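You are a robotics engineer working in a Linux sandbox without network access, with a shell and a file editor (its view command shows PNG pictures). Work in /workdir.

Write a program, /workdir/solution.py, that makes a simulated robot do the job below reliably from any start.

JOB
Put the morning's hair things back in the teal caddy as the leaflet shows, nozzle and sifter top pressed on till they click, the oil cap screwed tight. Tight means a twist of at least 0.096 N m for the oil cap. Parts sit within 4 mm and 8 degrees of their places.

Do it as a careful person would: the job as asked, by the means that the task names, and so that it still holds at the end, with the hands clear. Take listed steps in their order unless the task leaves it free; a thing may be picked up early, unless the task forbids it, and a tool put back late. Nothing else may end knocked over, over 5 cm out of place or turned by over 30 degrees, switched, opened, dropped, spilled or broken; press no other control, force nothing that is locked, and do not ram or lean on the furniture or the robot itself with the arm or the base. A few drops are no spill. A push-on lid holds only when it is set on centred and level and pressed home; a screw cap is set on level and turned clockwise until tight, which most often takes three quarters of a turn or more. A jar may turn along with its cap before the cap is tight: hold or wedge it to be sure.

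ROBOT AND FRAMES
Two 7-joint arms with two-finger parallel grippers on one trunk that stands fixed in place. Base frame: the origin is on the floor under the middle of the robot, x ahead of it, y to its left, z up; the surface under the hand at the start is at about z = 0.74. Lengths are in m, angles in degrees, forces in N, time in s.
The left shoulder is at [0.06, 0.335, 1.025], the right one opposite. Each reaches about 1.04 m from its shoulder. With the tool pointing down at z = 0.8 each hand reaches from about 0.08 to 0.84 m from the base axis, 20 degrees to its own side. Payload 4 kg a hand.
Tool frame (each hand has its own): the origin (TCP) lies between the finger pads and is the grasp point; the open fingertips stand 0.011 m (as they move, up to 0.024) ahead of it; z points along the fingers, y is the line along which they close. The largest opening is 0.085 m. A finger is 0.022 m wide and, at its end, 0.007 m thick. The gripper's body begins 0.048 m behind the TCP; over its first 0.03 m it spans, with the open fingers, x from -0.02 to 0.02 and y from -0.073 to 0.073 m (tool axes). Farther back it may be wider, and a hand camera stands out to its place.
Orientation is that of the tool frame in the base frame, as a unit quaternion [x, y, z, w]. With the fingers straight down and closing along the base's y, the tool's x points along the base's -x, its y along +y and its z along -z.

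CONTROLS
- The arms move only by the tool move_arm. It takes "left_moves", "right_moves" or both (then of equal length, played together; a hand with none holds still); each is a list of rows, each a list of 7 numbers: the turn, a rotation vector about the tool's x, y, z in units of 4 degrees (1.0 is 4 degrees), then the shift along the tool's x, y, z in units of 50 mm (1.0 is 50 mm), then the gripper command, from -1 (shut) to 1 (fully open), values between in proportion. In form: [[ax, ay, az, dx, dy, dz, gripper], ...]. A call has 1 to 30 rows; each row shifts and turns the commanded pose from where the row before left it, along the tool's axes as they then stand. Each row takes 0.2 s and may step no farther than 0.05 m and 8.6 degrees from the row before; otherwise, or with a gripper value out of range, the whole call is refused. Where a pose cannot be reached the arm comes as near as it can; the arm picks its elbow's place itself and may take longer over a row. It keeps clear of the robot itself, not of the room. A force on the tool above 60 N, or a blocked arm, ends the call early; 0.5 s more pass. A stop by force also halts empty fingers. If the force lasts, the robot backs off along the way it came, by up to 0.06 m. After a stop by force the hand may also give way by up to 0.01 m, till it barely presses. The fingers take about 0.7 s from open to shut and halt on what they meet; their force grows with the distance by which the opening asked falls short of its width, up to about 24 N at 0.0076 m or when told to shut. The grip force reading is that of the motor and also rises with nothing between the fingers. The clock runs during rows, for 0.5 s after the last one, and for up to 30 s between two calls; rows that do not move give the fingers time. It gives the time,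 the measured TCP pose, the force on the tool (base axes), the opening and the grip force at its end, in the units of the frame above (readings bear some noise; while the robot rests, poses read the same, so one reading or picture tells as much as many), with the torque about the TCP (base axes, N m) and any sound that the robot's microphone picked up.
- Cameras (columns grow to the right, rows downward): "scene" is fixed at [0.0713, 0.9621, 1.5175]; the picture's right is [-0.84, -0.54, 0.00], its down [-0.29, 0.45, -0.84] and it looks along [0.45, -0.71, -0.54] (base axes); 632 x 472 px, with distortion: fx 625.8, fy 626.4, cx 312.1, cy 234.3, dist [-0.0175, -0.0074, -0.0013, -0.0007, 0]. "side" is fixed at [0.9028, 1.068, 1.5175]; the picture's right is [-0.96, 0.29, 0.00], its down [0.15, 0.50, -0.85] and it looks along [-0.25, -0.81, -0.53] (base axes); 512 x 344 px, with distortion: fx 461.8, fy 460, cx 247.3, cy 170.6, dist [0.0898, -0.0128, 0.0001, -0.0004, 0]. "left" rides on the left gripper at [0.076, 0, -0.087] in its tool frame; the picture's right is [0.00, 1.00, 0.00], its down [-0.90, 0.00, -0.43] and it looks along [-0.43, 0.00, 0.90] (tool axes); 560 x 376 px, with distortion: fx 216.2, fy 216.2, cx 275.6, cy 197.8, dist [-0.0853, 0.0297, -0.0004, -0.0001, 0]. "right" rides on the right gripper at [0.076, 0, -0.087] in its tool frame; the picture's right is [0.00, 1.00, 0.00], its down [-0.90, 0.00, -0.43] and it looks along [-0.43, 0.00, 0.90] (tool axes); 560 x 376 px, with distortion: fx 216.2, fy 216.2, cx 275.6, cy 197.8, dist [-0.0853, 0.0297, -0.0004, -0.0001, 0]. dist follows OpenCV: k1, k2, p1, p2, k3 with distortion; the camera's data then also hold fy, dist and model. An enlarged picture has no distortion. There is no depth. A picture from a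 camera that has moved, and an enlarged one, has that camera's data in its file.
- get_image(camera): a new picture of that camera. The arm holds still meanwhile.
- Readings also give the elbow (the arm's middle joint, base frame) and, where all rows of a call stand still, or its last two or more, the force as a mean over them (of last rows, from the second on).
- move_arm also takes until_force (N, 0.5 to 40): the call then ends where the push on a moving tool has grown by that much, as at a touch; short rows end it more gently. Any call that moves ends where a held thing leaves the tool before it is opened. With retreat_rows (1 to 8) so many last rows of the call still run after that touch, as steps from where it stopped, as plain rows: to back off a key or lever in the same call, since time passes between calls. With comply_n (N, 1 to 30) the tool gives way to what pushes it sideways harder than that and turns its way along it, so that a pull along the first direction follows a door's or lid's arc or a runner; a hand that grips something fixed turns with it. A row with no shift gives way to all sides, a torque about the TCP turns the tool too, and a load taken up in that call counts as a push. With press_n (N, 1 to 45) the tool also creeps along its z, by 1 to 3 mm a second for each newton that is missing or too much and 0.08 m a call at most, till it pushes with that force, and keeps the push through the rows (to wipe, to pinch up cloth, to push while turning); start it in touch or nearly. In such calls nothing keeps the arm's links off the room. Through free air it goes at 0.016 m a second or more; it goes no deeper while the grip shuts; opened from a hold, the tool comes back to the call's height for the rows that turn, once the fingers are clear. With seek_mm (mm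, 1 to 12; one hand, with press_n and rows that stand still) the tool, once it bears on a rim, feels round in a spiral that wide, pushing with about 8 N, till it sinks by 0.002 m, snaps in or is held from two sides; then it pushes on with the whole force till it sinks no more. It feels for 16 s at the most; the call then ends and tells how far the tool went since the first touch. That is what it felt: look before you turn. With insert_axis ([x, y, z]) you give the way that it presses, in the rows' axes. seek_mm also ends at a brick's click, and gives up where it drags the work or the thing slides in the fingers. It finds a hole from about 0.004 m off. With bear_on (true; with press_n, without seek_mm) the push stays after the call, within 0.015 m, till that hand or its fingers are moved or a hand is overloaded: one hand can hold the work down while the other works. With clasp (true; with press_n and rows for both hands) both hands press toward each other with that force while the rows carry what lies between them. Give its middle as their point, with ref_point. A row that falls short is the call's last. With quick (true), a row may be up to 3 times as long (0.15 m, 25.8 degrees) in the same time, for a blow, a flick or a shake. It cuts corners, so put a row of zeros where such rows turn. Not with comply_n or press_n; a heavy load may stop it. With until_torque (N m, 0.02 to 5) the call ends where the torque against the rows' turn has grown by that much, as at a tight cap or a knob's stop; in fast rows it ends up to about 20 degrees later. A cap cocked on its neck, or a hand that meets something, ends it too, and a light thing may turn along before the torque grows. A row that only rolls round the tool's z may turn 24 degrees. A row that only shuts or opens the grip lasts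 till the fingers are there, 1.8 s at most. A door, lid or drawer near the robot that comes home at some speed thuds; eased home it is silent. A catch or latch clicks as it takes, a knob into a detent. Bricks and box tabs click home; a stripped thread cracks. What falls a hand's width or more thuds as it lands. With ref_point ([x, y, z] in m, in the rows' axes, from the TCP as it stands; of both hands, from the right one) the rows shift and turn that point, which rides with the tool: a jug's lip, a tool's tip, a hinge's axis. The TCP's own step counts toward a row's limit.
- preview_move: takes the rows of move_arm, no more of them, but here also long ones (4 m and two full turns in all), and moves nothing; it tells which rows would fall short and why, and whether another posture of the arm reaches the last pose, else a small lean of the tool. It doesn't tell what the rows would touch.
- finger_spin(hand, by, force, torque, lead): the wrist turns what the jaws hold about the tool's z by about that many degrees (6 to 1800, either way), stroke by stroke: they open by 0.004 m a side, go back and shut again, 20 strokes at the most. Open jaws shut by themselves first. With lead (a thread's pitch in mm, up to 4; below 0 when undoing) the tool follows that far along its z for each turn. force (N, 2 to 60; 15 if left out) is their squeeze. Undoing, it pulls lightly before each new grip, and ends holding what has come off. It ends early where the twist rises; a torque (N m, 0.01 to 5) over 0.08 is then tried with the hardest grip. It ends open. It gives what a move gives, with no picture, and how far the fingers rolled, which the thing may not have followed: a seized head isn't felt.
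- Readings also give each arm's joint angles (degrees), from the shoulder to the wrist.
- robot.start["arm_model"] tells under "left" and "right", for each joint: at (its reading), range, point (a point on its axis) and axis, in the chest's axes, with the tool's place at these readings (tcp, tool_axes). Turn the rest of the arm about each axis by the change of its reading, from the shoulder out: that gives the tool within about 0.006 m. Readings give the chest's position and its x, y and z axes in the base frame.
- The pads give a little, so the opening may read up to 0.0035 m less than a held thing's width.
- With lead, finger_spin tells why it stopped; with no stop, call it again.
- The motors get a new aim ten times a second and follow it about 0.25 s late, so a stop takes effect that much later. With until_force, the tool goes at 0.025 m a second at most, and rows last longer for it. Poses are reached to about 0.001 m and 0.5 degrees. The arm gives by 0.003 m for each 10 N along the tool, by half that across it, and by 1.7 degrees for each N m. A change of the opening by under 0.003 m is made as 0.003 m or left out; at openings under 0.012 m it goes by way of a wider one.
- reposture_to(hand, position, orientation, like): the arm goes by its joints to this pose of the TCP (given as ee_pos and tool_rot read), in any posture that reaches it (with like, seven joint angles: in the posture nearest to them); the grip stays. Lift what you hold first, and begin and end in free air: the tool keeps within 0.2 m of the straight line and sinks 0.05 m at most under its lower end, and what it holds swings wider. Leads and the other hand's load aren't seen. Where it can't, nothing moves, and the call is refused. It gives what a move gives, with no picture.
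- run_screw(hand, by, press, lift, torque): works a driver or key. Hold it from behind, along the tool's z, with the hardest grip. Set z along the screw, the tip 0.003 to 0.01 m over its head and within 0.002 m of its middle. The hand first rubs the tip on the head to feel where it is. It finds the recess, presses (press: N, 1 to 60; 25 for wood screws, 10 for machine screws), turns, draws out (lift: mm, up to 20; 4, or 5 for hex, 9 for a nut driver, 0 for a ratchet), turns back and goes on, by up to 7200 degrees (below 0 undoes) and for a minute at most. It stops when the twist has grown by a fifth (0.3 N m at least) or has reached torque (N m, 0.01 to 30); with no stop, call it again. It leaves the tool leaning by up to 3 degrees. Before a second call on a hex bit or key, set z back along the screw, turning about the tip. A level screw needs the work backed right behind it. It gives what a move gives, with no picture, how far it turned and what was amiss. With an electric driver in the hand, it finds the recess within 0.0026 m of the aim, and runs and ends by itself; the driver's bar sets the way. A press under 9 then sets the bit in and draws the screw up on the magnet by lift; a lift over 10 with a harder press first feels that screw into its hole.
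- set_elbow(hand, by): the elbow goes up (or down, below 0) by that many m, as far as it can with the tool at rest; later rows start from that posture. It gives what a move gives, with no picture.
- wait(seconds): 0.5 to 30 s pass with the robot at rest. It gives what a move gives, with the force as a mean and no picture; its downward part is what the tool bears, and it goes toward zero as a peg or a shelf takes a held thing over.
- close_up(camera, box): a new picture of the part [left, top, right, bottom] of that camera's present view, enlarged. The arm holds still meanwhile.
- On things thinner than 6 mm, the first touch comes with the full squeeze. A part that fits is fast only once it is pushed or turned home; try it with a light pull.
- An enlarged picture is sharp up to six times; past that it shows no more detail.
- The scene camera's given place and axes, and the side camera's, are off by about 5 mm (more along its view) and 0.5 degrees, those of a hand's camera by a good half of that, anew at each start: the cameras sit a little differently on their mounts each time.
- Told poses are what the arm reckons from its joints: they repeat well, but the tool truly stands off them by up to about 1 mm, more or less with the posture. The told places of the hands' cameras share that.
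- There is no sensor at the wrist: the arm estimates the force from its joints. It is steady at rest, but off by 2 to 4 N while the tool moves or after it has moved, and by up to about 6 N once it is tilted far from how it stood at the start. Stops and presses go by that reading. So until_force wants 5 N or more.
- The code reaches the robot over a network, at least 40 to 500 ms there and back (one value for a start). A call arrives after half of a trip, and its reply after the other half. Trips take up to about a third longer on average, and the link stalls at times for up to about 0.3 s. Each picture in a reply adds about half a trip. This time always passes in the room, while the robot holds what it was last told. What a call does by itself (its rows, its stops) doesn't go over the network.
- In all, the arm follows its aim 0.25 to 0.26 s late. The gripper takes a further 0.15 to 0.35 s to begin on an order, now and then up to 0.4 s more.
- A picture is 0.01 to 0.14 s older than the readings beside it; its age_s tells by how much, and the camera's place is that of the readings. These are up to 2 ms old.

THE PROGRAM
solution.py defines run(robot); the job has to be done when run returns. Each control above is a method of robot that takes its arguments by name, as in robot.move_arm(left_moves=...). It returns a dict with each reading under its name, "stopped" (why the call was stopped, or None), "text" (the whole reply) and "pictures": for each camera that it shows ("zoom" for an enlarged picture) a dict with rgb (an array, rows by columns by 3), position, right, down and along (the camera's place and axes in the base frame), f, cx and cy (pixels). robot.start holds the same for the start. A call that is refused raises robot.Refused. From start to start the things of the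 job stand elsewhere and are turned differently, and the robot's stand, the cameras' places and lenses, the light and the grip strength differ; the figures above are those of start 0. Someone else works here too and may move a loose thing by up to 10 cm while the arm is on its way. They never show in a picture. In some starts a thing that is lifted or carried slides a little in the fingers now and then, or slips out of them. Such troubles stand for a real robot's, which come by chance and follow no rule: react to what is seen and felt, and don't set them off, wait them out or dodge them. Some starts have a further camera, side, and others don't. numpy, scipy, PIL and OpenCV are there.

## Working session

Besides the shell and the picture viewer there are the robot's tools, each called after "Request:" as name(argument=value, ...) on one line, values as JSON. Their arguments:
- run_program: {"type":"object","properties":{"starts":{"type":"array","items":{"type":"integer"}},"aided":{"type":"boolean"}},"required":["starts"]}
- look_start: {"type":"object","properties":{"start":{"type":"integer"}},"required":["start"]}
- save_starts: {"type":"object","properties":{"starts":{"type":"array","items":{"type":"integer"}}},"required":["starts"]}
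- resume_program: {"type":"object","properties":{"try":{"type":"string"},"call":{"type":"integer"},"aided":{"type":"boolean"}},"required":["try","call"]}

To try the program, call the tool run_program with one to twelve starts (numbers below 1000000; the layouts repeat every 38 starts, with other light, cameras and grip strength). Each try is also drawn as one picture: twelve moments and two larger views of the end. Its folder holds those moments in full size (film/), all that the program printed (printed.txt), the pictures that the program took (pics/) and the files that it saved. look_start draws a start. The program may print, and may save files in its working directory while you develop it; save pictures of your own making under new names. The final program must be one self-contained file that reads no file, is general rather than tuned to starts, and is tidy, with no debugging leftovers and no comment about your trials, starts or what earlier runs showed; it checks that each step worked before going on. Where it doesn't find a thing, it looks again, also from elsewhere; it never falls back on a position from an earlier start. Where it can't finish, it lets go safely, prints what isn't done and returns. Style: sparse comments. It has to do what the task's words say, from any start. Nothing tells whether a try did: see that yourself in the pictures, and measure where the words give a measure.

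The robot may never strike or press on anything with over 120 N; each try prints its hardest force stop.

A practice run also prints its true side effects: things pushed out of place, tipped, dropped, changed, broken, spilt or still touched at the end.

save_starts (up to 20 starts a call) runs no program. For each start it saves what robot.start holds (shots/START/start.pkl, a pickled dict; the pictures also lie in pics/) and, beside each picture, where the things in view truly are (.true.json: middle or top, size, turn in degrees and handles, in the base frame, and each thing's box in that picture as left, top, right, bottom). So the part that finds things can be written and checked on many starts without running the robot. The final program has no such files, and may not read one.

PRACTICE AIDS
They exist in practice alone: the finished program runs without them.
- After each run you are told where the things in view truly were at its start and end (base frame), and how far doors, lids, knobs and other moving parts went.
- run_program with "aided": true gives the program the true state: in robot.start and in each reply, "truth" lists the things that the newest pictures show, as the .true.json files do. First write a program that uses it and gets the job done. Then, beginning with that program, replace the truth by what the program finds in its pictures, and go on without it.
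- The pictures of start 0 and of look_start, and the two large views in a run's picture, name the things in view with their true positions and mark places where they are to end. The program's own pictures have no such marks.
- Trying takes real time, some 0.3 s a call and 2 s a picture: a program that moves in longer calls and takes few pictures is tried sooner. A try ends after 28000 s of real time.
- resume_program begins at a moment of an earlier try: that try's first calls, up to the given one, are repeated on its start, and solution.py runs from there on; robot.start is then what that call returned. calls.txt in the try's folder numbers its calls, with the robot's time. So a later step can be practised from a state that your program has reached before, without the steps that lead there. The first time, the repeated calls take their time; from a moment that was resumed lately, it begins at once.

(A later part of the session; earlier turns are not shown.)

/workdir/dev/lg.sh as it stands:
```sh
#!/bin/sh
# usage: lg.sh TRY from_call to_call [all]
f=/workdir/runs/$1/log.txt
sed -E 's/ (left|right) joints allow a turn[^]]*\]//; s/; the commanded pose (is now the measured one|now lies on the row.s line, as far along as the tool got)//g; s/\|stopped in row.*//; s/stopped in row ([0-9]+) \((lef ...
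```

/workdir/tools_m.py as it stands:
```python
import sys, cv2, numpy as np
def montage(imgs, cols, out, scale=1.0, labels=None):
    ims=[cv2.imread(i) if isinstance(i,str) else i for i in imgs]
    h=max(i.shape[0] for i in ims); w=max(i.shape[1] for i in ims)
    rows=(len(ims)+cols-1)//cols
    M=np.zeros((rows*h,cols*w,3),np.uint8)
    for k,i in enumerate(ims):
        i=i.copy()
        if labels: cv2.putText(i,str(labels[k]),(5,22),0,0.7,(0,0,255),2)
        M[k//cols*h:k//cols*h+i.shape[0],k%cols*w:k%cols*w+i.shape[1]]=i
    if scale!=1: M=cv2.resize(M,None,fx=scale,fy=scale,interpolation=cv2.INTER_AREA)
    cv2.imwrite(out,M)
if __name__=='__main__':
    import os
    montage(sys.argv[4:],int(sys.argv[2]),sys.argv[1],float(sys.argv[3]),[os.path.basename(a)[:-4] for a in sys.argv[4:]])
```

Request:
run_program(starts=[64,65,67,69,70,71,72,73,74,75], aided=true)

```text
start 64: the program ran to its end; ended at 863 s after 485 calls; force stops 0; side effects: hr roller3 was pushed out of place; picture: runs/023_start64/film.png
truly, at the start (base frame, m): hair care caddy middle [0.497, -0.065, 0.774], turned -101.0 degrees; coconut oil bottle middle [0.725, 0.032, 0.794], turned 73.0 degrees; powder shaker middle [0.635, 0.123, 0.798], turned -63.0 degrees; hair band jar middle [0.712, -0.062, 0.769], turned 95.0 degrees; small hairbrush middle [0.534, -0.321, 0.752], turned -124.0 degrees; wide-tooth comb middle [0.669, 0.391, 0.759], turned -94.0 degrees; dripper nozzle middle [0.509, 0.331, 0.754], turned 71.0 degrees; oil cap middle [0.607, 0.192, 0.762], turned -166.0 degrees; sifter top middle [0.636, -0.102, 0.75], turned 81.0 degrees; wooden rest middle [0.667, 0.368, 0.748], turned -94.0 degrees; medium heated roller middle [0.538,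 0.51, 0.771], turned 90.0 degrees; large heated roller middle [0.608, 0.51, 0.771], turned 90.0 degrees; heater lead middle [0.631, 0.475, 0.743]; caddy leaflet middle [0.878, 0.13, 0.873], turned -91.0 degrees; small heated roller middle [0.678, 0.51, 0.771], turned 90.0 degrees
truly, at the end (base frame, m): hair care caddy middle [0.497, -0.065, 0.774], turned -101.0 degrees; coconut oil bottle middle [0.483, 0.022, 0.808], turned 77.0 degrees; powder shaker middle [0.453, -0.14, 0.812], turned -102.0 degrees; hair band jar middle [0.463, -0.059, 0.783], turned 99.0 degrees; small hairbrush middle [0.497, 0.542, 0.756], turned -6.0 degrees; wide-tooth comb middle [0.669, 0.391, 0.759], turned -94.0 degrees; oil cap middle [0.483, 0.022, 0.867], turned 168.0 degrees; sifter top middle [0.453, -0.14, 0.869], turned 83.0 degrees
[drop oil bottle at [591.   2. 920.]]
Trouble: the oil bottle slipped out of the fingers.
Trouble: the nozzle is not where it was thought to be.
[drop oil cap at [485.  22. 979.]]
Trouble: the oil cap slipped out of the fingers.
[drop hairbrush at [ 452.  144. 1090.]]
Trouble: the hairbrush slipped out of the fingers.
Trouble: neither hand can get at the hairbrush.
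Trouble: the left hand did not get where it was sent.
Trouble: the left hand did not get where it was sent.
Trouble: the left hand did not get where it was sent.
Trouble: the left hand did not get where it was sent.
Trouble: the left hand did not get where it was sent.
Trouble: the left hand did not get where it was sent.
Trouble: the fingers met something on their way to the hairbrush.
Trouble: the fingers met something on their way to the hairbrush.
Giving up: the hairbrush could not be put back.
Not done: hairbrush, comb.
ERR bottle 0.8/-2, cap 0.8, shaker 1.1/-1, top 1.2, jar 0.8, hairbrush 577.8/95/t83, comb 542.2/7/t90
sim 863 s, real 1209 s, calls 482

start 65: the program ran to its end; ended at 1061 s after 589 calls; force stops 0; side effects: none; picture: runs/023_start65/film.png
truly, at the start (base frame, m): hair care caddy middle [0.508, 0.059, 0.774], turned -105.0 degrees; coconut oil bottle middle [0.696, 0.15, 0.794], turned 58.0 degrees; powder shaker middle [0.65, -0.149, 0.798], turned -160.0 degrees; hair band jar middle [0.439, -0.125, 0.769], turned -90.0 degrees; small hairbrush middle [0.526, -0.27, 0.752], turned -117.0 degrees; wide-tooth comb middle [0.627, 0.343, 0.759], turned -123.0 degrees; dripper nozzle middle [0.392, 0.235, 0.754], turned 144.0 degrees; oil cap middle [0.664, -0.029, 0.762], turned -176.0 degrees; sifter top middle [0.651, 0.043, 0.75], turned -163.0 degrees; wooden rest middle [0.614, 0.324, 0.748], turned -123.0 degrees; medium heated roller middle [0.538, 0.51, 0.771], turned 90.0 degrees; large heated roller middle [0.608, 0.51, 0.771], turned 90.0 degrees; heater lead middle [0.631, 0.475, 0.743]; small heated roller middle [0.678, 0.51, 0.771], turned 90.0 degrees
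truly, at the end (base frame, m): hair care caddy middle [0.508, 0.059, 0.774], turned -105.0 degrees; coconut oil bottle middle [0.5, 0.146, 0.808], turned 74.0 degrees; powder shaker middle [0.458, -0.013, 0.812], turned -104.0 degrees; hair band jar middle [0.475, 0.067, 0.783], turned -104.0 degrees; small hairbrush middle [0.555, 0.093, 0.839], turned -105.0 degrees; wide-tooth comb middle [0.534, -0.004, 0.841], turned -106.0 degrees; dripper nozzle middle [0.499, 0.146, 0.87], turned -170.0 degrees; oil cap middle [0.5, 0.146, 0.867], turned 75.0 degrees; sifter top middle [0.458, -0.013, 0.869], turned -176.0 degrees
[no side]
[drop oil bottle at [697. 150. 889.]]
Trouble: the oil bottle slipped out of the fingers.
[drop nozzle at [439. 198. 953.]]
Trouble: the nozzle slipped out of the fingers.
[drop oil cap at [589.  63. 979.]]
Trouble: the oil cap slipped out of the fingers.
[drop hairbrush at [ 565.   88. 1025.]]
Trouble: the hairbrush slipped out of the fingers.
Trouble: the hairbrush is not held as it was thought to be.
Everything is back in the caddy.
ERR bottle 0.2/-1, cap 0.2, shaker 0.6/1, top 0.8, jar 0.8, hairbrush 0.8/0, comb 0.6/-1
sim 1060 s, real 1528 s, calls 585

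start 67: the program ran to its end; ended at 791 s after 481 calls; force stops 0; side effects: hc brush on the floor; hc brush is still touched; picture: runs/023_start67/film.png
truly, at the start (base frame, m): hair care caddy middle [0.444, 0.005, 0.774], turned 164.0 degrees; coconut oil bottle middle [0.663, 0.117, 0.794], turned -16.0 degrees; powder shaker middle [0.752, 0.211, 0.798], turned 84.0 degrees; hair band jar middle [0.705, 0.031, 0.769], turned 78.0 degrees; small hairbrush middle [0.59, -0.26, 0.752], turned -99.0 degrees; wide-tooth comb middle [0.563, 0.427, 0.759], turned -90.0 degrees; dripper nozzle middle [0.511, 0.242, 0.754], turned -171.0 degrees; oil cap middle [0.783, 0.043, 0.762], turned -86.0 degrees; sifter top middle [0.776, -0.142, 0.75], turned 50.0 degrees; wooden rest middle [0.563, 0.404, 0.748], turned -90.0 degrees; medium heated roller middle [0.588, 0.56, 0.771], turned 90.0 degrees; heater lead middle [0.681, 0.525, 0.743]; large heated roller middle [0.658, 0.56, 0.771], turned 90.0 degrees; small heated roller middle [0.728, 0.56, 0.771], turned 90.0 degrees
truly, at the end (base frame, m): hair care caddy middle [0.445, 0.005, 0.774], turned 163.0 degrees; coconut oil bottle middle [0.532, 0.01, 0.808], turned -17.0 degrees; powder shaker middle [0.375, 0.058, 0.812], turned 164.0 degrees; hair band jar middle [0.455, 0.037, 0.783], turned 49.0 degrees; small hairbrush middle [0.151, -0.063, 0.062], turned -43.0 degrees; wide-tooth comb middle [0.563, 0.427, 0.759], turned -90.0 degrees; oil cap middle [0.532, 0.01, 0.867], turned -103.0 degrees; sifter top middle [0.375, 0.058, 0.869], turned 93.0 degrees
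[drop oil bottle at [664. 117. 865.]]
Trouble: the oil bottle slipped out of the fingers.
[drop powder shaker at [646. 152. 863.]]
[drop hairbrush at [ 455.   56. 1071.]]
Trouble: the hairbrush slipped out of the fingers.
Trouble: the hairbrush is not where it was thought to be.
Trouble: the hairbrush is not where it was thought to be.
Trouble: neither hand can get at the hairbrush.
Trouble: neither hand can get at the hairbrush.
Trouble: neither hand can get at the hairbrush.
Trouble: neither hand can get at the hairbrush.
Trouble: neither hand can get at the hairbrush.
Trouble: neither hand can get at the hairbrush.
Trouble: neither hand can get at the hairbrush.
Giving up: the hairbrush could not be put back.
Not done: hairbrush, comb.
ERR bottle 0.3/0, cap 0.3, shaker 0.5/1, top 0.7, jar 0.5, hairbrush 842.9/154/t83, comb 488.9/107/t90
sim 791 s, real 1231 s, calls 478

start 69: the program ran to its end; ended at 346 s after 206 calls; force stops 0; side effects: none; picture: runs/023_start69/film.png
truly, at the start (base frame, m): hair care caddy middle [0.437, 0.137, 0.774], turned 89.0 degrees; coconut oil bottle middle [0.61, 0.206, 0.794], turned -78.0 degrees; powder shaker middle [0.604, -0.028, 0.798], turned 153.0 degrees; hair band jar middle [0.667, 0.069, 0.769], turned 64.0 degrees; small hairbrush middle [0.587, -0.184, 0.752], turned -80.0 degrees; wide-tooth comb middle [0.527, 0.431, 0.759], turned -100.0 degrees; dripper nozzle middle [0.547, 0.109, 0.754], turned -153.0 degrees; oil cap middle [0.555, 0.281, 0.762], turned -165.0 degrees; sifter top middle [0.462, -0.081, 0.75], turned 62.0 degrees; wooden rest middle [0.523, 0.408, 0.748], turned -100.0 degrees
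truly, at the end (base frame, m): hair care caddy middle [0.437, 0.137, 0.774], turned 89.0 degrees; coconut oil bottle middle [0.467, 0.054, 0.808], turned 89.0 degrees; powder shaker middle [0.604, -0.028, 0.798], turned 153.0 degrees; hair band jar middle [0.667, 0.069, 0.769], turned 64.0 degrees; small hairbrush middle [0.587, -0.184, 0.752], turned -80.0 degrees; wide-tooth comb middle [0.527, 0.431, 0.759], turned -100.0 degrees; dripper nozzle middle [0.494, -0.088, 0.748], turned 52.0 degrees; oil cap middle [0.555, 0.281, 0.762], turned -165.0 degrees; sifter top middle [0.462, -0.081, 0.75], turned 62.0 degrees
[drop oil bottle at [558. 134. 911.]]
Trouble: the oil bottle slipped out of the fingers.
Trouble: the oil bottle is not where it was thought to be.
Trouble: the oil bottle is not where it was thought to be.
Trouble: the nozzle is not where it was thought to be.
Trouble: neither hand can get at the nozzle.
Trouble: neither hand can get at the nozzle.
Trouble: neither hand can get at the nozzle.
Trouble: neither hand can get at the nozzle.
Trouble: neither hand can get at the nozzle.
Trouble: neither hand can get at the nozzle.
Trouble: neither hand can get at the nozzle.
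Trouble: neither hand can get at the nozzle.
Trouble: neither hand can get at the nozzle.
Giving up: the nozzle could not be put back.
Not done: nozzle, oil cap, powder shaker, sifter top, hair band jar, hairbrush, comb.
ERR bottle 1.5/0, cap 265.2, shaker 281.6/64, top 322.5, jar 207.7, hairbrush 345.7/-169/t90, comb 284.9/171/t90
sim 346 s, real 513 s, calls 205

start 70: the program ran to its end; ended at 679 s after 511 calls; force stops 0; side effects: none; picture: runs/023_start70/film.png
truly, at the start (base frame, m): hair care caddy middle [0.573, 0.07, 0.774], turned -90.0 degrees; coconut oil bottle middle [0.701, 0.173, 0.794], turned 130.0 degrees; powder shaker middle [0.701, 0.042, 0.798], turned -34.0 degrees; hair band jar middle [0.438, 0.105, 0.769], turned 98.0 degrees; small hairbrush middle [0.638, -0.196, 0.752], turned -103.0 degrees; wide-tooth comb middle [0.674, 0.404, 0.759], turned -113.0 degrees; dripper nozzle middle [0.434, 0.174, 0.754], turned -42.0 degrees; oil cap middle [0.444, 0.296, 0.762], turned -129.0 degrees; sifter top middle [0.502, -0.121, 0.75], turned -112.0 degrees; wooden rest middle [0.665, 0.383, 0.748], turned -113.0 degrees; medium heated roller middle [0.538, 0.56, 0.771], turned 90.0 degrees; large heated roller middle [0.608, 0.56, 0.771], turned 90.0 degrees; heater lead middle [0.631, 0.525, 0.743]; small heated roller middle [0.678, 0.56, 0.771], turned 90.0 degrees; large heated roller middle [0.538, 0.63, 0.771], turned 90.0 degrees
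truly, at the end (base frame, m): hair care caddy middle [0.573, 0.07, 0.774], turned -90.0 degrees; coconut oil bottle middle [0.543, 0.152, 0.808], turned -92.0 degrees; powder shaker middle [0.543, -0.011, 0.812], turned -91.0 degrees; hair band jar middle [0.539, 0.07, 0.783], turned 114.0 degrees; small hairbrush middle [0.611, 0.115, 0.839], turned -89.0 degrees; wide-tooth comb middle [0.614, 0.016, 0.841], turned -91.0 degrees; oil cap middle [0.543, 0.152, 0.867], turned -146.0 degrees; sifter top middle [0.543, -0.011, 0.869], turned -113.0 degrees
[drop oil bottle at [570. 151. 910.]]
Trouble: the oil bottle slipped out of the fingers.
[drop comb at [491. -70. 979.]]
Trouble: the comb slipped out of the fingers.
Trouble: the comb did not go in.
Everything is back in the caddy.
ERR bottle 0.0/-2, cap 0.0, shaker 1.0/-1, top 1.1, jar 0.0, hairbrush 0.6/1, comb 1.0/-1
sim 679 s, real 1128 s, calls 509

start 71: the program ran to its end; ended at 1012 s after 657 calls; force stops 0; side effects: none; picture: runs/023_start71/film.png
truly, at the start (base frame, m): hair care caddy middle [0.567, 0.033, 0.774], turned -89.0 degrees; coconut oil bottle middle [0.369, 0.277, 0.794], turned -47.0 degrees; powder shaker middle [0.465, -0.158, 0.798], turned 99.0 degrees; hair band jar middle [0.69, -0.059, 0.769], turned 82.0 degrees; small hairbrush middle [0.607, -0.222, 0.752], turned -59.0 degrees; wide-tooth comb middle [0.561, 0.408, 0.759], turned -85.0 degrees; dripper nozzle middle [0.704, 0.239, 0.754], turned 7.0 degrees; oil cap middle [0.688, 0.014, 0.762], turned -36.0 degrees; sifter top middle [0.413, 0.136, 0.75], turned -59.0 degrees; wooden rest middle [0.563, 0.385, 0.748], turned -85.0 degrees; medium heated roller middle [0.538, 0.56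, 0.771], turned 90.0 degrees; large heated roller middle [0.608, 0.56, 0.771], turned 90.0 degrees; heater lead middle [0.631, 0.525, 0.743]; small heated roller middle [0.678, 0.56, 0.771], turned 90.0 degrees; large heated roller middle [0.538, 0.63, 0.771], turned 90.0 degrees; small heated roller middle [0.608, 0.63, 0.771], turned 90.0 degrees
truly, at the end (base frame, m): hair care caddy middle [0.567, 0.033, 0.774], turned -89.0 degrees; coconut oil bottle middle [0.535, 0.115, 0.808], turned -91.0 degrees; powder shaker middle [0.539, -0.05, 0.812], turned -89.0 degrees; hair band jar middle [0.534, 0.032, 0.783], turned -3.0 degrees; small hairbrush middle [0.603, 0.079, 0.839], turned -89.0 degrees; wide-tooth comb middle [0.421, 0.187, 0.743], turned -86.0 degrees; dripper nozzle middle [0.535, 0.115, 0.869], turned 5.0 degrees; oil cap middle [0.535, 0.115, 0.867], turned -38.0 degrees; sifter top middle [0.539, -0.05, 0.869], turned -58.0 degrees
[no side]
[drop powder shaker at [ 478. -144.  930.]]
Trouble: the powder shaker slipped out of the fingers.
[drop hairbrush at [ 598. -230.  876.]]
Trouble: the hairbrush slipped out of the fingers.
[drop comb at [ 522.  -68. 1075.]]
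Trouble: the comb slipped out of the fingers.
Trouble: the comb did not go in.
Trouble: the comb did not go in.
Trouble: the comb did not go in.
Trouble: the comb did not go in.
Trouble: the comb did not go in.
Trouble: the comb did not go in.
Trouble: the comb did not go in.
Trouble: the comb did not go in.
Trouble: the comb did not go in.
Giving up: the comb could not be put back.
Not done: comb.
ERR bottle 0.8/-2, cap 0.8, shaker 0.7/0, top 0.9, jar 1.1, hairbrush 0.7/0, comb 297.1/3/t90
sim 1012 s, real 1728 s, calls 654

start 72: the program ran to its end; ended at 889 s after 584 calls; force stops 0; side effects: none; picture: runs/023_start72/film.png
truly, at the start (base frame, m): hair care caddy middle [0.711, 0.026, 0.774], turned -122.0 degrees; coconut oil bottle middle [0.511, -0.054, 0.794], turned 82.0 degrees; powder shaker middle [0.699, -0.364, 0.798], turned 93.0 degrees; hair band jar middle [0.793, -0.202, 0.769], turned -29.0 degrees; small hairbrush middle [0.677, -0.285, 0.752], turned -93.0 degrees; wide-tooth comb middle [0.611, 0.333, 0.759], turned -85.0 degrees; dripper nozzle middle [0.79, 0.261, 0.754], turned 110.0 degrees; oil cap middle [0.744, 0.229, 0.762], turned -79.0 degrees; sifter top middle [0.578, -0.175, 0.75], turned -160.0 degrees; wooden rest middle [0.612, 0.31, 0.748], turned -85.0 degrees
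truly, at the end (base frame, m): hair care caddy middle [0.711, 0.026, 0.774], turned -122.0 degrees; coconut oil bottle middle [0.728, 0.111, 0.808], turned 56.0 degrees; powder shaker middle [0.642, -0.028, 0.812], turned -118.0 degrees; hair band jar middle [0.793, -0.202, 0.769], turned -29.0 degrees; small hairbrush middle [0.677, -0.285, 0.752], turned -93.0 degrees; wide-tooth comb middle [0.611, 0.333, 0.759], turned -85.0 degrees; oil cap middle [0.728, 0.111, 0.867], turned -99.0 degrees; sifter top middle [0.458, 0.03, 0.75], turned -160.0 degrees
[drop nozzle at [789. 258. 803.]]
Trouble: the nozzle slipped out of the fingers.
Trouble: the powder shaker slipped out of the fingers.
[drop sifter top at [638. -57. 947.]]
Trouble: the sifter top slipped out of the fingers.
Trouble: the sifter top did not go in.
Trouble: the sifter top did not go in.
Trouble: the sifter top did not go in.
Trouble: the sifter top did not go in.
Trouble: the sifter top did not go in.
Trouble: the sifter top did not go in.
Trouble: the sifter top did not go in.
Trouble: the sifter top did not go in.
Trouble: the sifter top did not go in.
Giving up: the sifter top could not be put back.
Not done: sifter top, hair band jar, hairbrush, comb.
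ERR bottle 1.1/-2, cap 1.1, shaker 0.4/4, top 226.9/t180, jar 270.2, hairbrush 352.2/29/t90, comb 398.5/37/t90
sim 889 s, real 1536 s, calls 582

start 73: the program ran to its end; ended at 616 s after 455 calls; force stops 0; side effects: none; picture: runs/023_start73/film.png
truly, at the start (base frame, m): hair care caddy middle [0.636, 0.141, 0.774], turned -89.0 degrees; coconut oil bottle middle [0.428, 0.189, 0.794], turned -113.0 degrees; powder shaker middle [0.698, -0.079, 0.798], turned -141.0 degrees; hair band jar middle [0.445, -0.058, 0.769], turned 88.0 degrees; small hairbrush middle [0.701, -0.165, 0.752], turned -93.0 degrees; wide-tooth comb middle [0.683, 0.464, 0.759], turned -80.0 degrees; dripper nozzle middle [0.774, 0.335, 0.754], turned 12.0 degrees; oil cap middle [0.784, 0.093, 0.762], turned -101.0 degrees; sifter top middle [0.766, 0.011, 0.75], turned -37.0 degrees; wooden rest middle [0.686, 0.441, 0.748], turned -80.0 degrees; medium heated roller middle [0.588, 0.61, 0.771], turned 90.0 degrees; large heated roller middle [0.658, 0.61, 0.771], turned 90.0 degrees; heater lead middle [0.681, 0.575, 0.743]; small heated roller middle [0.728, 0.61, 0.771], turned 90.0 degrees; large heated roller middle [0.588, 0.68, 0.771], turned 90.0 degrees; small heated roller middle [0.658, 0.68, 0.771], turned 90.0 degrees
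truly, at the end (base frame, m): hair care caddy middle [0.636, 0.141, 0.774], turned -89.0 degrees; coconut oil bottle middle [0.604, 0.222, 0.808], turned -91.0 degrees; powder shaker middle [0.607, 0.058, 0.812], turned -88.0 degrees; hair band jar middle [0.602, 0.141, 0.783], turned 104.0 degrees; small hairbrush middle [0.672, 0.186, 0.839], turned -88.0 degrees; wide-tooth comb middle [0.636, 0.342, 0.743], turned -111.0 degrees; oil cap middle [0.604, 0.222, 0.867], turned -83.0 degrees; sifter top middle [0.607, 0.058, 0.869], turned -20.0 degrees
[drop oil bottle at [458. 190. 911.]]
Trouble: the oil bottle slipped out of the fingers.
[drop hairbrush at [ 661. -155.  796.]]
Trouble: the hairbrush slipped out of the fingers.
[drop comb at [646. 354. 954.]]
Trouble: the comb slipped out of the fingers.
Trouble: neither hand can get at the comb.
Trouble: neither hand can get at the comb.
Trouble: neither hand can get at the comb.
Trouble: neither hand can get at the comb.
Trouble: neither hand can get at the comb.
Trouble: neither hand can get at the comb.
Trouble: neither hand can get at the comb.
Trouble: neither hand can get at the comb.
Trouble: neither hand can get at the comb.
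Giving up: the comb could not be put back.
Not done: comb.
ERR bottle 0.7/-2, cap 0.7, shaker 0.7/1, top 0.8, jar 0.6, hairbrush 0.9/1, comb 275.9/-22/t90
sim 616 s, real 969 s, calls 452

start 74: the program ran to its end; ended at 345 s after 205 calls; force stops 0; side effects: none; picture: runs/023_start74/film.png
truly, at the start (base frame, m): hair care caddy middle [0.659, 0.021, 0.774], turned -170.0 degrees; coconut oil bottle middle [0.437, 0.131, 0.794], turned 152.0 degrees; powder shaker middle [0.591, -0.161, 0.798], turned 129.0 degrees; hair band jar middle [0.605, -0.405, 0.769], turned -77.0 degrees; small hairbrush middle [0.623, -0.311, 0.752], turned -86.0 degrees; wide-tooth comb middle [0.586, 0.322, 0.759], turned -85.0 degrees; dripper nozzle middle [0.641, 0.205, 0.754], turned 35.0 degrees; oil cap middle [0.523, -0.106, 0.762], turned 112.0 degrees; sifter top middle [0.489, -0.252, 0.75], turned 126.0 degrees; wooden rest middle [0.588, 0.3, 0.748], turned -85.0 degrees; medium heated roller middle [0.588, 0.46, 0.771], turned 90.0 degrees
truly, at the end (base frame, m): hair care caddy middle [0.659, 0.021, 0.774], turned -170.0 degrees; coconut oil bottle middle [0.735, 0.065, 0.808], turned 10.0 degrees; powder shaker middle [0.592, -0.161, 0.798], turned 129.0 degrees; hair band jar middle [0.605, -0.405, 0.769], turned -77.0 degrees; small hairbrush middle [0.623, -0.311, 0.752], turned -86.0 degrees; wide-tooth comb middle [0.586, 0.322, 0.759], turned -85.0 degrees; dripper nozzle middle [0.735, 0.065, 0.869], turned -117.0 degrees; oil cap middle [0.594, -0.108, 0.755], turned 100.0 degrees; sifter top middle [0.489, -0.252, 0.75], turned 126.0 degrees
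[drop oil bottle at [542.  95. 890.]]
Trouble: the oil bottle slipped out of the fingers.
[drop oil cap at [ 527. -109.  924.]]
Trouble: the oil cap slipped out of the fingers.
Trouble: neither hand can get at the oil cap.
Trouble: neither hand can get at the oil cap.
Trouble: neither hand can get at the oil cap.
Trouble: neither hand can get at the oil cap.
Trouble: neither hand can get at the oil cap.
Trouble: neither hand can get at the oil cap.
Trouble: neither hand can get at the oil cap.
Trouble: neither hand can get at the oil cap.
Trouble: neither hand can get at the oil cap.
Giving up: the oil cap could not be put back.
Not done: oil cap, powder shaker, sifter top, hair band jar, hairbrush, comb.
ERR bottle 0.5/0, cap 249.3/t90, shaker 198.7/-61, top 323.2, jar 462.2, hairbrush 327.0/84/t90, comb 362.2/85/t90
sim 345 s, real 514 s, calls 203

start 75: the program ran to its end; ended at 926 s after 632 calls; force stops 0; side effects: none; picture: runs/023_start75/film.png
truly, at the start (base frame, m): hair care caddy middle [0.525, 0.073, 0.774], turned 6.0 degrees; coconut oil bottle middle [0.666, 0.228, 0.794], turned -161.0 degrees; powder shaker middle [0.577, -0.055, 0.798], turned -17.0 degrees; hair band jar middle [0.436, -0.108, 0.769], turned -152.0 degrees; small hairbrush middle [0.595, -0.155, 0.752], turned -110.0 degrees; wide-tooth comb middle [0.462, 0.389, 0.759], turned -120.0 degrees; dripper nozzle middle [0.413, 0.219, 0.754], turned -141.0 degrees; oil cap middle [0.7, 0.125, 0.762], turned -137.0 degrees; sifter top middle [0.71, 0.044, 0.75], turned 37.0 degrees; wooden rest middle [0.45, 0.369, 0.748], turned -120.0 degrees; medium heated roller middle [0.538, 0.56, 0.771], turned 90.0 degrees; large heated roller middle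 [0.608, 0.56, 0.771], turned 90.0 degrees; heater lead middle [0.631, 0.525, 0.743]
truly, at the end (base frame, m): hair care caddy middle [0.525, 0.073, 0.774], turned 6.0 degrees; coconut oil bottle middle [0.447, 0.035, 0.808], turned -177.0 degrees; powder shaker middle [0.61, 0.05, 0.812], turned 5.0 degrees; hair band jar middle [0.529, 0.038, 0.783], turned 84.0 degrees; small hairbrush middle [0.477, 0.106, 0.839], turned 8.0 degrees; wide-tooth comb middle [0.575, 0.12, 0.841], turned 7.0 degrees; oil cap middle [0.447, 0.035, 0.867], turned -149.0 degrees; sifter top middle [0.61, 0.05, 0.869], turned 40.0 degrees; wooden rest middle [0.45, 0.369, 0.748], turned -120.0 degrees
Trouble: the powder shaker did not go in.
Trouble: the powder shaker did not go in.
Trouble: the powder shaker did not go in.
Trouble: the powder shaker did not go in.
Trouble: the powder shaker did not go in.
[drop hair band jar at [485. -45. 887.]]
Trouble: the hair band jar slipped out of the fingers.
[drop hairbrush at [ 584. -151.  847.]]
Trouble: the hairbrush slipped out of the fingers.
[drop comb at [533. -94. 919.]]
Trouble: the comb slipped out of the fingers.
Trouble: the left hand did not get where it was sent.
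Trouble: the comb is not held as it was thought to be.
Everything is back in the caddy.
ERR bottle 0.6/-3, cap 0.6, shaker 1.8/-1, top 1.8, jar 1.3, hairbrush 0.8/2, comb 0.8/1
sim 926 s, real 1485 s, calls 629
```

```bash
cd /workdir; grep -n "raised" runs/023_start75/log.txt | head -3; sh dev/lg.sh 023_start75 170 260 all | grep -v "close_up\|get_image" | cut -c1-200 | grep -E "= (measure_seat|measure_held|screw|measure_caddy|inspect)|raised|^c[0-9]+ > .*(until_force|press)|fit caddy" | head -60
```

```text
617: 341.6 c215          raised Trouble the powder shaker did not go in
618: 341.6 c215        raised Trouble the powder shaker did not go in
664: 360.3 c232          raised Trouble the powder shaker did not go in
c178 fit caddy moved [0.7 1.3 0.7] [0. -0. -0.1] match [0.63, 0.59, 0.84] 087_caddy
c178 fit caddy moved [0.4 1.4 0.6] [0. -0. -0.1] match [0.73, 0.52, 0.81] 088_caddy
c178 = measure_caddy (View,View,View)
c179 = screw None [oil cap at [446.6 35.4 867.6] err [-0.4 0.4 0.6] yaw_err 0.0 tilt 0.1/0]
c195 = inspect (left,Grips,[0. 0. 96.]) [powder shaker at [575.3 -54.3 798.2] err [-1.7 0.7 0.2] yaw_err -1.3 tilt 1.0/0]
c198 > left=6 until_force=8 -> [575.3 -55.2 835.2] o=57.5 F=[1. -0.3 -0.4] Tz=0.08 q=[36 57 -2 54 2 70 -50] 
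c203 = measure_held 1.75 [powder shaker at [576. -54.4 824.2] err [-1. -0.4 1.2] yaw_err -0.3 tilt 0.7/0]
c207 fit caddy moved [-0.8 -0.4 -0. ] [-0. -0. 0.1] match [0.76] 099_caddy
c207 = measure_seat None [caddy at [524.2 72.2 774.7] err [-0.8 -0.8 0.7] yaw_err -0.4 tilt 0.1/0]
c207 = measure_held 2.04 [powder shaker at [609.4 51.6 861.7] err [-0.6 1.6 1.7] yaw_err -0.8 tilt 0.6/1]
c211 fit caddy moved [-0.5 0.2 -0.1] [-0. 0. 0.] match [0.78] 103_caddy
c211 = measure_seat None [caddy at [523.6 72.4 774.6] err [-1.4 -0.6 0.6] yaw_err -0.3 tilt 0.1/0]
c211 = measure_held 0.37 [powder shaker at [608.5 49.4 848.1] err [-0.5 1.4 1.1] yaw_err -0.3 tilt 0.3/2]
c213 > left=6 until_force=7 -> [607.3 47.4 876.8] o=41.6 F=[-1. 0.5 -2.8] Tz=0.00 q=[28 49 3 62 -3 69 -61] STOP r3 touch
c214 > left=10 press_n=10 insert_axis=[0.0, -0.01, 1.0] seek_mm=3 -> [604.3 47.2 876.6] o=41.6 F=[2.7 0.3 4.5] Tz=0.09 q=[29 48 4 64 -3 67 -63] |the left tool went since the first touch: [-0.0031, -0.
c215 raised Trouble the powder shaker did not go in
c218 = measure_held 0.59 [powder shaker at [603.6 51.1 854. ] err [-0.4 2.1 2. ] yaw_err -0.0 tilt 2.8/3]
c224 fit caddy moved [0. -0.2 0.2] [-0. -0. 0.] match [0.75] 110_caddy
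c224 = measure_seat None [caddy at [523.6 72.2 774.8] err [-1.4 -0.8 0.8] yaw_err -0.3 tilt 0.1/0]
c224 = measure_held 0.64 [powder shaker at [607. 50. 859.6] err [-1. 2. 2.6] yaw_err 0.5 tilt 0.3/1]
c228 fit caddy moved [0.4 -0. 0.3] [-0. 0. -0.] match [0.77] 114_caddy
c228 = measure_seat None [caddy at [524. 72.2 775.1] err [-1. -0.8 1.1] yaw_err -0.3 tilt 0.1/0]
c228 = measure_held 0.25 [powder shaker at [607.1 50.1 847.3] err [-0.9 2.1 2.3] yaw_err 0.5 tilt 0.2/2]
c230 > left=6 until_force=7 -> [607. 47.3 876.5] o=41.6 F=[-0.5 1. 0.5] Tz=0.03 q=[29 48 4 64 -2 65 -61] STOP r2 touch
c231 > left=10 press_n=10 insert_axis=[-0.02, -0.03, 1.0] seek_mm=3 -> [604.3 38.3 876.9] o=41.6 F=[1.2 1.3 5. ] Tz=0.00 q=[30 48 4 64 -3 65 -63] |the left tool went since the first touch: [-0.0027, -
c232 raised Trouble the powder shaker did not go in
c235 = measure_held 0.46 [powder shaker at [606.2 51.3 855.5] err [-0.8 2.3 1.5] yaw_err 0.5 tilt 0.7/2]
c241 fit caddy moved [-0.4 0. 0.1] [-0. -0. -0.] match [0.74] 121_caddy
c241 = measure_seat None [caddy at [523.6 72.1 775.1] err [-1.4 -0.9 1.1] yaw_err -0.3 tilt 0.1/0]
c241 = measure_held 0.36 [powder shaker at [608.1 50.2 860.3] err [-0.9 2.2 2.3] yaw_err 0.7 tilt 0.2/2]
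c245 fit caddy moved [0.4 0. -0.1] [-0. -0. -0.] match [0.75] 125_caddy
c245 = measure_seat None [caddy at [524. 72.2 775. ] err [-1. -0.8 1. ] yaw_err -0.4 tilt 0.1/0]
c245 = measure_held 0.10 [powder shaker at [607.1 49.5 848.6] err [-0.9 1.5 1.6] yaw_err 0.7 tilt 0.1/2]
c247 > left=6 until_force=7 -> [606.5 47.3 876.6] o=41.6 F=[-0.3 -1. 1.6] Tz=0.09 q=[30 48 4 65 -2 64 -62] STOP r3 touch
c248 > left=10 press_n=10 insert_axis=[-0.04, -0.03, 1.0] seek_mm=3 -> [602.2 40.4 877.1] o=41.6 F=[3.2 -0.5 6.5] Tz=-0.06 q=[30 47 4 66 -2 63 -62] |the left tool went since the first touch: [-0.0045,
c249 raised Trouble the powder shaker did not go in
c252 = measure_held 0.49 [powder shaker at [605.1 50.7 854.7] err [-0.9 1.7 2.7] yaw_err 0.6 tilt 0.4/2]
c258 fit caddy moved [-0. 0. 0.1] [-0. -0. 0.] match [0.77] 132_caddy
c258 = measure_seat None [caddy at [523.9 72.3 775. ] err [-1.1 -0.7 1. ] yaw_err -0.3 tilt 0.1/0]
c258 = measure_held 0.53 [powder shaker at [607.3 49.8 859.9] err [-0.7 1.8 1.9] yaw_err 0.6 tilt 0.5/2]
```

```bash
cd /workdir && ls runs/023_start75/ov | sed -n '96,118p' | tr '\n' ' '; sh dev/lg.sh 023_start75 195 215 all | grep "fit powder\|> left" | cut -c1-150; python tools_m.py /tmp/m.png 1 1 runs/023_start75/ov/096* runs/023_start75/ov/104* runs/023_start75/ov/115*
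```

```text
096_powder_shaker.jpg 097_powder_shaker.jpg 098_powder_shaker.jpg 099_caddy.jpg 100_powder_shaker.jpg 101_powder_shaker.jpg 102_powder_shaker.jpg 103_caddy.jpg 104_powder_shaker.jpg 105_powder_shaker.jpg 106_powder_shaker.jpg 107_powder_shaker.jpg 108_powder_shaker.jpg 109_powder_shaker.jpg 110_caddy.jpg 111_powder_shaker.jpg 112_powder_shaker.jpg 113_powder_shaker.jpg 114_caddy.jpg 115_powder_shaker.jpg 116_powder_shaker.jpg 117_powder_shaker.jpg 118_powder_shaker.jpg c195 fit powder shaker moved [0.1 -0.1 -0.4] [-0.1 -0.1 0. ] match [0.81, 0.51] 094_powder_shaker
c195 fit powder shaker moved [0.1 -0.8 -0.5] [-0.9 -0.1 0. ] match [0.81, 0.61] 095_powder_shaker
c196 > left=1 -> [574.4 -56.6 894.5] o=57.5 F=[2.4 -0.2 -0.6] Tz=-0.06 q=[36 54 -2 49 2 78 -50] 
c197 > left=1 -> [575.2 -55.8 891.3] o=57.5 F=[0.7 -0.8 0. ] Tz=0.00 q=[36 54 -2 49 2 77 -50] 
c198 > left=6 until_force=8 -> [575.3 -55.2 835.2] o=57.5 F=[1. -0.3 -0.4] Tz=0.08 q=[36 57 -2 54 2 70 -50] 
c199 > left=1 -> [575.3 -55.2 835.2] o=41.6 F=[1. -0.4 -0.2] Tz=0.08 q=[36 57 -2 54 2 70 -50] 
c200 > left=3 -> [575.3 -55.3 860.5] o=41.6 F=[-0.7 0.9 -2.6] Tz=0.01 q=[36 55 -2 52 2 73 -50] 
c203 fit powder shaker moved [1. 1.2 0.7] [-0.1 -0. 0. ] match [0.42, 0.68, 0.83] 096_powder_shaker
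c203 fit powder shaker moved [1. 1.3 0.7] [-0.1 -0. 0. ] match [0.41, 0.67, 0.82] 097_powder_shaker
c203 fit powder shaker moved [1. 1.2 0.7] [-0. -0. 0.] match [0.4, 0.72, 0.81] 098_powder_shaker
c204 > left=8 -> [608.3 49.5 896.4] o=41.6 F=[0.1 0.7 -1.7] Tz=0.09 q=[28 49 3 59 -2 73 -61] 
c207 fit powder shaker moved [0.7 1.5 1.4] [0.5 0.2 0.1] match [0.38, 0.65, 0.98] 100_powder_shaker
c207 fit powder shaker moved [0.7 1.5 1.5] [0.5 0.2 0.1] match [0.39, 0.66, 0.98] 101_powder_shaker
c207 fit powder shaker moved [0.7 1.5 1.5] [0.5 0.2 0.1] match [0.41, 0.67, 0.98] 102_powder_shaker
c208 > left=1 -> [608. 47.4 882.9] o=41.6 F=[-0.4 1.4 -0.9] Tz=0.04 q=[28 49 3 61 -3 70 -61] 
c211 fit powder shaker moved [-0.1 0.2 0.3] [0.1 0.2 0.1] match [0.38, 0.71, 0.93] 104_powder_shaker
c211 fit powder shaker moved [-0.1 0.2 0.3] [0.1 0.2 0.1] match [0.39, 0.71, 0.94] 105_powder_shaker
c211 fit powder shaker moved [-0.1 0.2 0.4] [0.1 0.2 0.1] match [0.38, 0.71, 0.94] 106_powder_shaker
c212 > left=1 -> [606.5 47.5 879. ] o=41.6 F=[0.2 0. -1.7] Tz=0.03 q=[28 49 3 62 -3 69 -61] 
c213 > left=6 until_force=7 -> [607.3 47.4 876.8] o=41.6 F=[-1. 0.5 -2.8] Tz=0.00 q=[28 49 3 62 -3 69 -61] STOP r3 touch
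c214 > left=10 press_n=10 insert_axis=[0.0, -0.01, 1.0] seek_mm=3 -> [604.3 47.2 876.6] o=41.6 F=[2.7 0.3 4.5] Tz=0.09 q=[29 48 4 64 -3 67 -63] |the l
c215 > left=2 -> [604. 49.3 888.8] o=41.6 F=[1.5 0.8 -2.4] Tz=-0.02 q=[28 49 3 60 -3 71 -60] 
```

View /tmp/m.png

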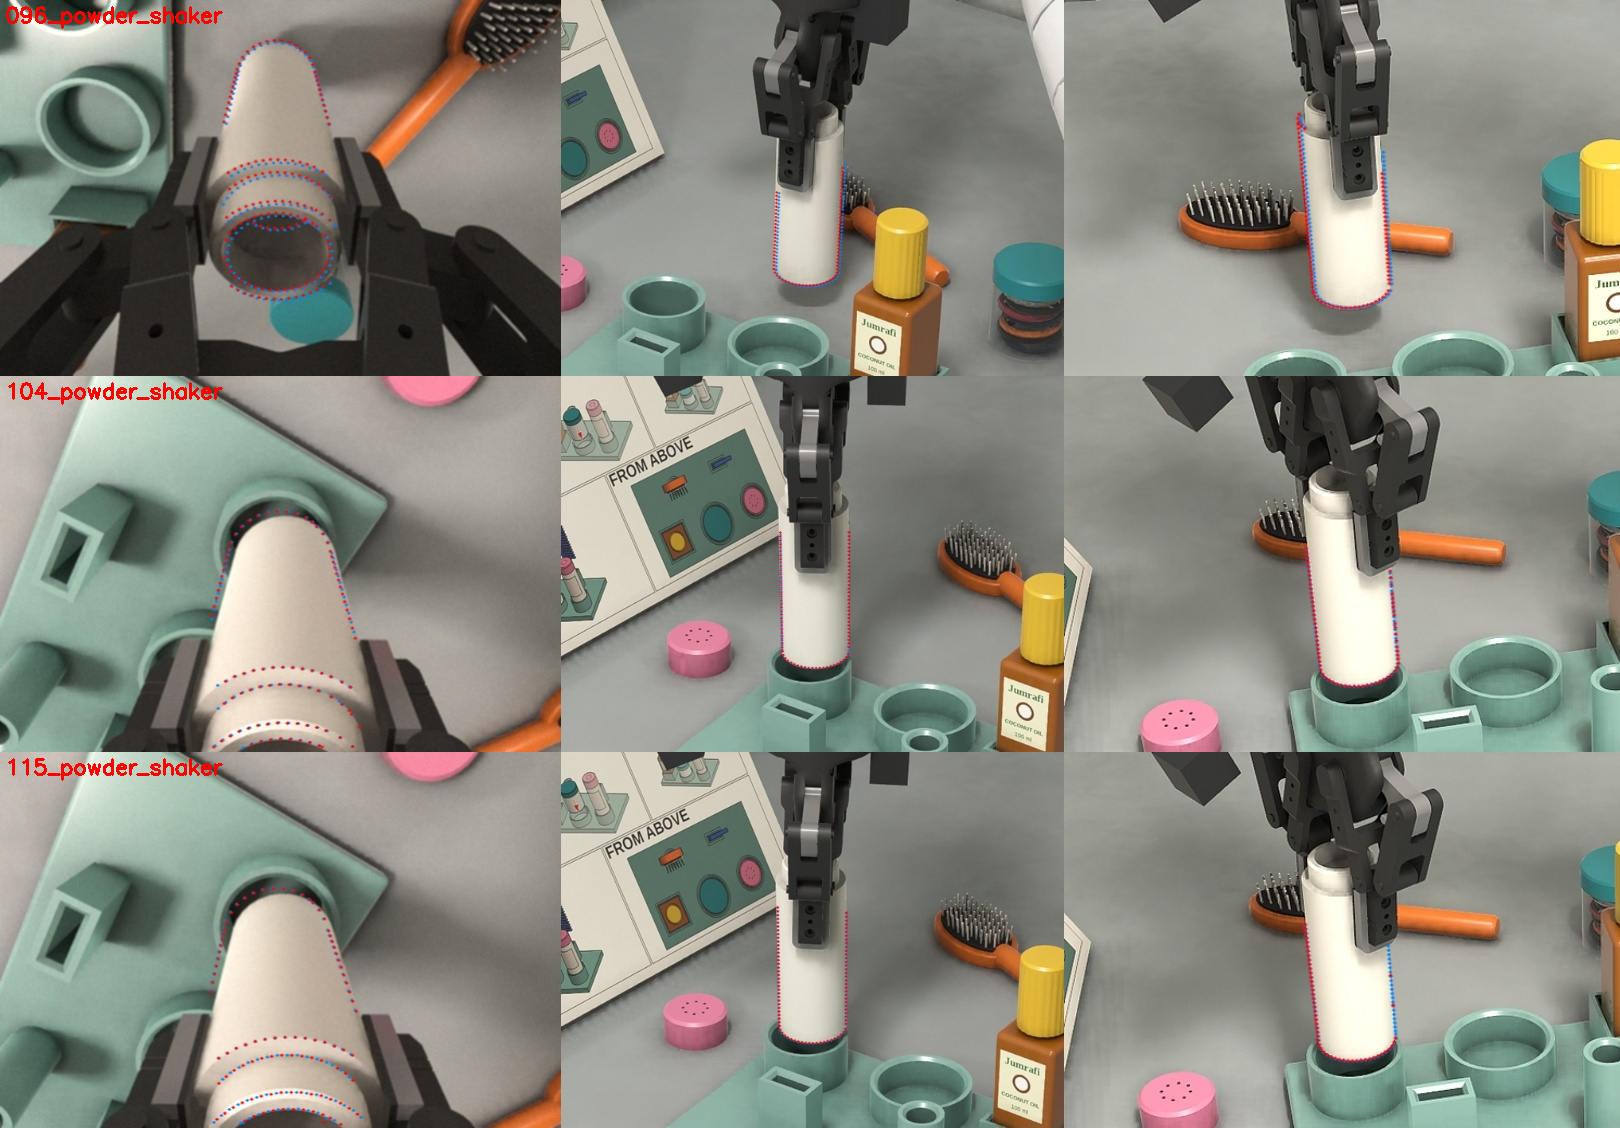

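```bash
cd /workdir && c=$(grep "DROP comb" runs/023_start71/log.txt | awk '{print substr($2,2)}'); sh dev/lg.sh 023_start71 $c $((c+75)) all | grep -v "close_up\|get_image" | cut -c1-190 | grep -E "= (measure|find_again|inspect|hand_over|choose_hand|pick)|raised|^c[0-9]+ > .*(until_force|press)|fit comb" | head -48
```

```text
c463 raised Trouble the comb slipped out of the fingers
c469 = find_again None [comb at [373.5 -51.5 743. ] err [-5.5 13.5 0. ] yaw_err -173.1 tilt 90.0/90]
c474 fit comb moved [-0.3 0.2 1.3] [0. 0.4 -0. ] match [0.66] 243_comb
c474 fit comb moved [-0.1 2.4 1. ] [-0.3 0.5 -0.1] match [0.67] 244_comb
c474 fit comb moved [-0.4 -0.1 0.2] [-0. -0.1 -0. ] match [0.92] 245_comb
c474 fit comb moved [-0.4 -1.6 -0.6] [-0.5 -0.2 -0.1] match [0.93] 246_comb
c474 fit comb moved [0.5 -0.1 1.1] [-0. 1. -0.] match [0.92] 247_comb
c474 fit comb moved [0.5 -1.6 0.2] [-0.6 0.9 -0.2] match [0.94] 248_comb
c474 fit comb moved [0.7 -0.1 -0.2] [-0. 0.7 -0. ] match [0.92] 249_comb
c474 fit comb moved [0.6 -1.6 -1.1] [-0.6 0.6 -0.2] match [0.94] 250_comb
c474 = measure None [comb at [377.7 -64.3 742.9] err [-1.3 0.7 -0.1] yaw_err 0.5 tilt 90.0/90]
c476 fit comb moved [-0. -0.4 -0.8] [-0.1 -0.1 0. ] match [0.91, 0.92] 251_comb
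c476 fit comb moved [-0. -0.6 -0.9] [-1. -0. -0.1] match [0.96, 0.94] 252_comb
c476 fit comb moved [-0.1 -0.4 -0.8] [-0.1 0. -0. ] match [0.92, 0.93] 253_comb
c476 fit comb moved [-0.1 -0.6 -0.9] [-0.9 0. -0.1] match [0.94, 0.93] 254_comb
c476 = measure None [comb at [378.4 -64.1 742.5] err [-0.6 0.9 -0.5] yaw_err 0.5 tilt 89.9/90]
c478 fit comb moved [-0.1 -0.3 -0.1] [-0.1 0. 0. ] match [0.93, 0.89] 255_comb
c478 fit comb moved [-0.1 -2.5 -0.1] [0.8 -0.1 0.6] match [0.92, 0.86] 256_comb
c478 fit comb moved [-0.1 -0.3 0.1] [-0.1 -0. 0. ] match [0.93, 0.89] 257_comb
c478 fit comb moved [-0.1 -1.3 -0. ] [-0.2 -0. 1.1] match [0.93, 0.88] 258_comb
c478 = measure None [comb at [378.5 -64. 742.2] err [-0.5 1. -0.8] yaw_err 0.5 tilt 89.8/90]
c478 = inspect (left,Grips,[0. 22.3 62. ]) [comb at [378.5 -64. 742.2] err [-0.5 1. -0.8] yaw_err 0.5 tilt 89.8/90]
c481 > left=6 until_force=8 -> [400.4 -48.5 763.8] o=38.5 F=[2.2 0.6 -1.4] Tz=0.09 q=[36 49 -19 92 21 42 100] 
c485 fit comb moved [-0.4 0.5 -0.2] [0. 0.2 -0.1] match [0.86, 0.67] 259_comb
c485 fit comb moved [-0.3 0.5 -0.2] [0. 0.2 -0.1] match [0.85, 0.67] 260_comb
c485 fit comb moved [-0.2 0.7 -0.1] [0.2 0.1 -0.1] match [0.85, 0.66] 261_comb
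c485 = measure_held 0.66 [comb at [378.4 -63. 767.4] err [0.4 1. -0.6] yaw_err -0.4 tilt 89.9/90]
c485 = pick None [comb at [378.4 -63. 767.4] err [0.4 1. -0.6] yaw_err -0.4 tilt 89.9/90]
c485 = choose_handover ([530. 0. 920.],[0. -0. 163.9])
c488 fit comb moved [-0.2 0.8 0.5] [-0.4 0.2 -0.1] match [0.95, 0.67] 262_comb
c488 fit comb moved [-0.2 1.3 0.8] [-0.5 0.2 -0.1] match [0.95, 0.69] 263_comb
c488 fit comb moved [-0.2 0.8 0.3] [-0.5 0.2 -0.1] match [0.95, 0.6] 264_comb
c488 = measure_held 0.75 [comb at [538.3 -33.2 925.8] err [-0.7 -0.2 -0.2] yaw_err 0.2 tilt 40.0/40]
c490 fit comb moved [0.2 -0.2 -0. ] [0.3 -0.2 -0. ] match [0.95, 0.54] 265_comb
c490 fit comb moved [0.2 0.1 0. ] [0.6 -0.2 -0.5] match [0.91, 0.67] 266_comb
c494 > right=5 until_force=8 -> [529.4 -83. 984. ] o=22.5 F=[-0.8 0.3 3. ] Tz=-0.07 q=[-12 33 -27 92 -32 54 8] 
c500 fit comb moved [-0.6 0.8 1.4] [-0. -0.1 -0.8] match [0.94, 0.65] 267_comb
c505 = measure_seat None [caddy at [566.6 34.3 776. ] err [-0.4 1.3 2. ] yaw_err 0.2 tilt 0.0/0]
c505 fit comb moved [-4. 0.5 1.4] [0.4 1.8 0.1] match [0.69, 0.58] 269_comb
c505 fit comb moved [-6.4 0.7 4. ] [0.4 0.9 -0.6] match [0.68, 0.74] 270_comb
c505 fit comb moved [-4.3 0.5 1. ] [0.4 0.6 0.3] match [0.69, 0.66] 271_comb
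c505 = measure_held 2.15 [comb at [610.8 -15.4 907.9] err [0.8 5.6 2.9] yaw_err -0.3 tilt 1.8/1]
c508 = measure_seat None [caddy at [566.5 34.1 776.1] err [-0.5 1.1 2.1] yaw_err 0.2 tilt 0.1/0]
c508 fit comb moved [-0.2 0.1 -0.2] [-0. 0.1 0. ] match [0.65, 0.6] 273_comb
c508 fit comb moved [-2.4 0.2 3.1] [0. -1. -0.5] match [0.69, 0.81] 274_comb
c508 fit comb moved [-2.3 0.2 1.4] [0. -0.5 -0.5] match [0.71, 0.79] 275_comb
c508 = measure_held 4.86 [comb at [610.5 -16.6 898.3] err [1.5 7.4 5.3] yaw_err -1.2 tilt 1.0/2]
c512 > right=9 until_force=7 -> [608.5 -15.8 962.8] o=6.0 F=[-2. -2.7 2.2] Tz=-0.03 q=[34 50 12 45 -8 86 -114] STOP r2 touch
```

```bash
cd /workdir && python tools_m.py /tmp/m.png 1 1 runs/023_start71/ov/267* runs/023_start71/ov/270* runs/023_start71/ov/274*
```

```text
(no output)
```

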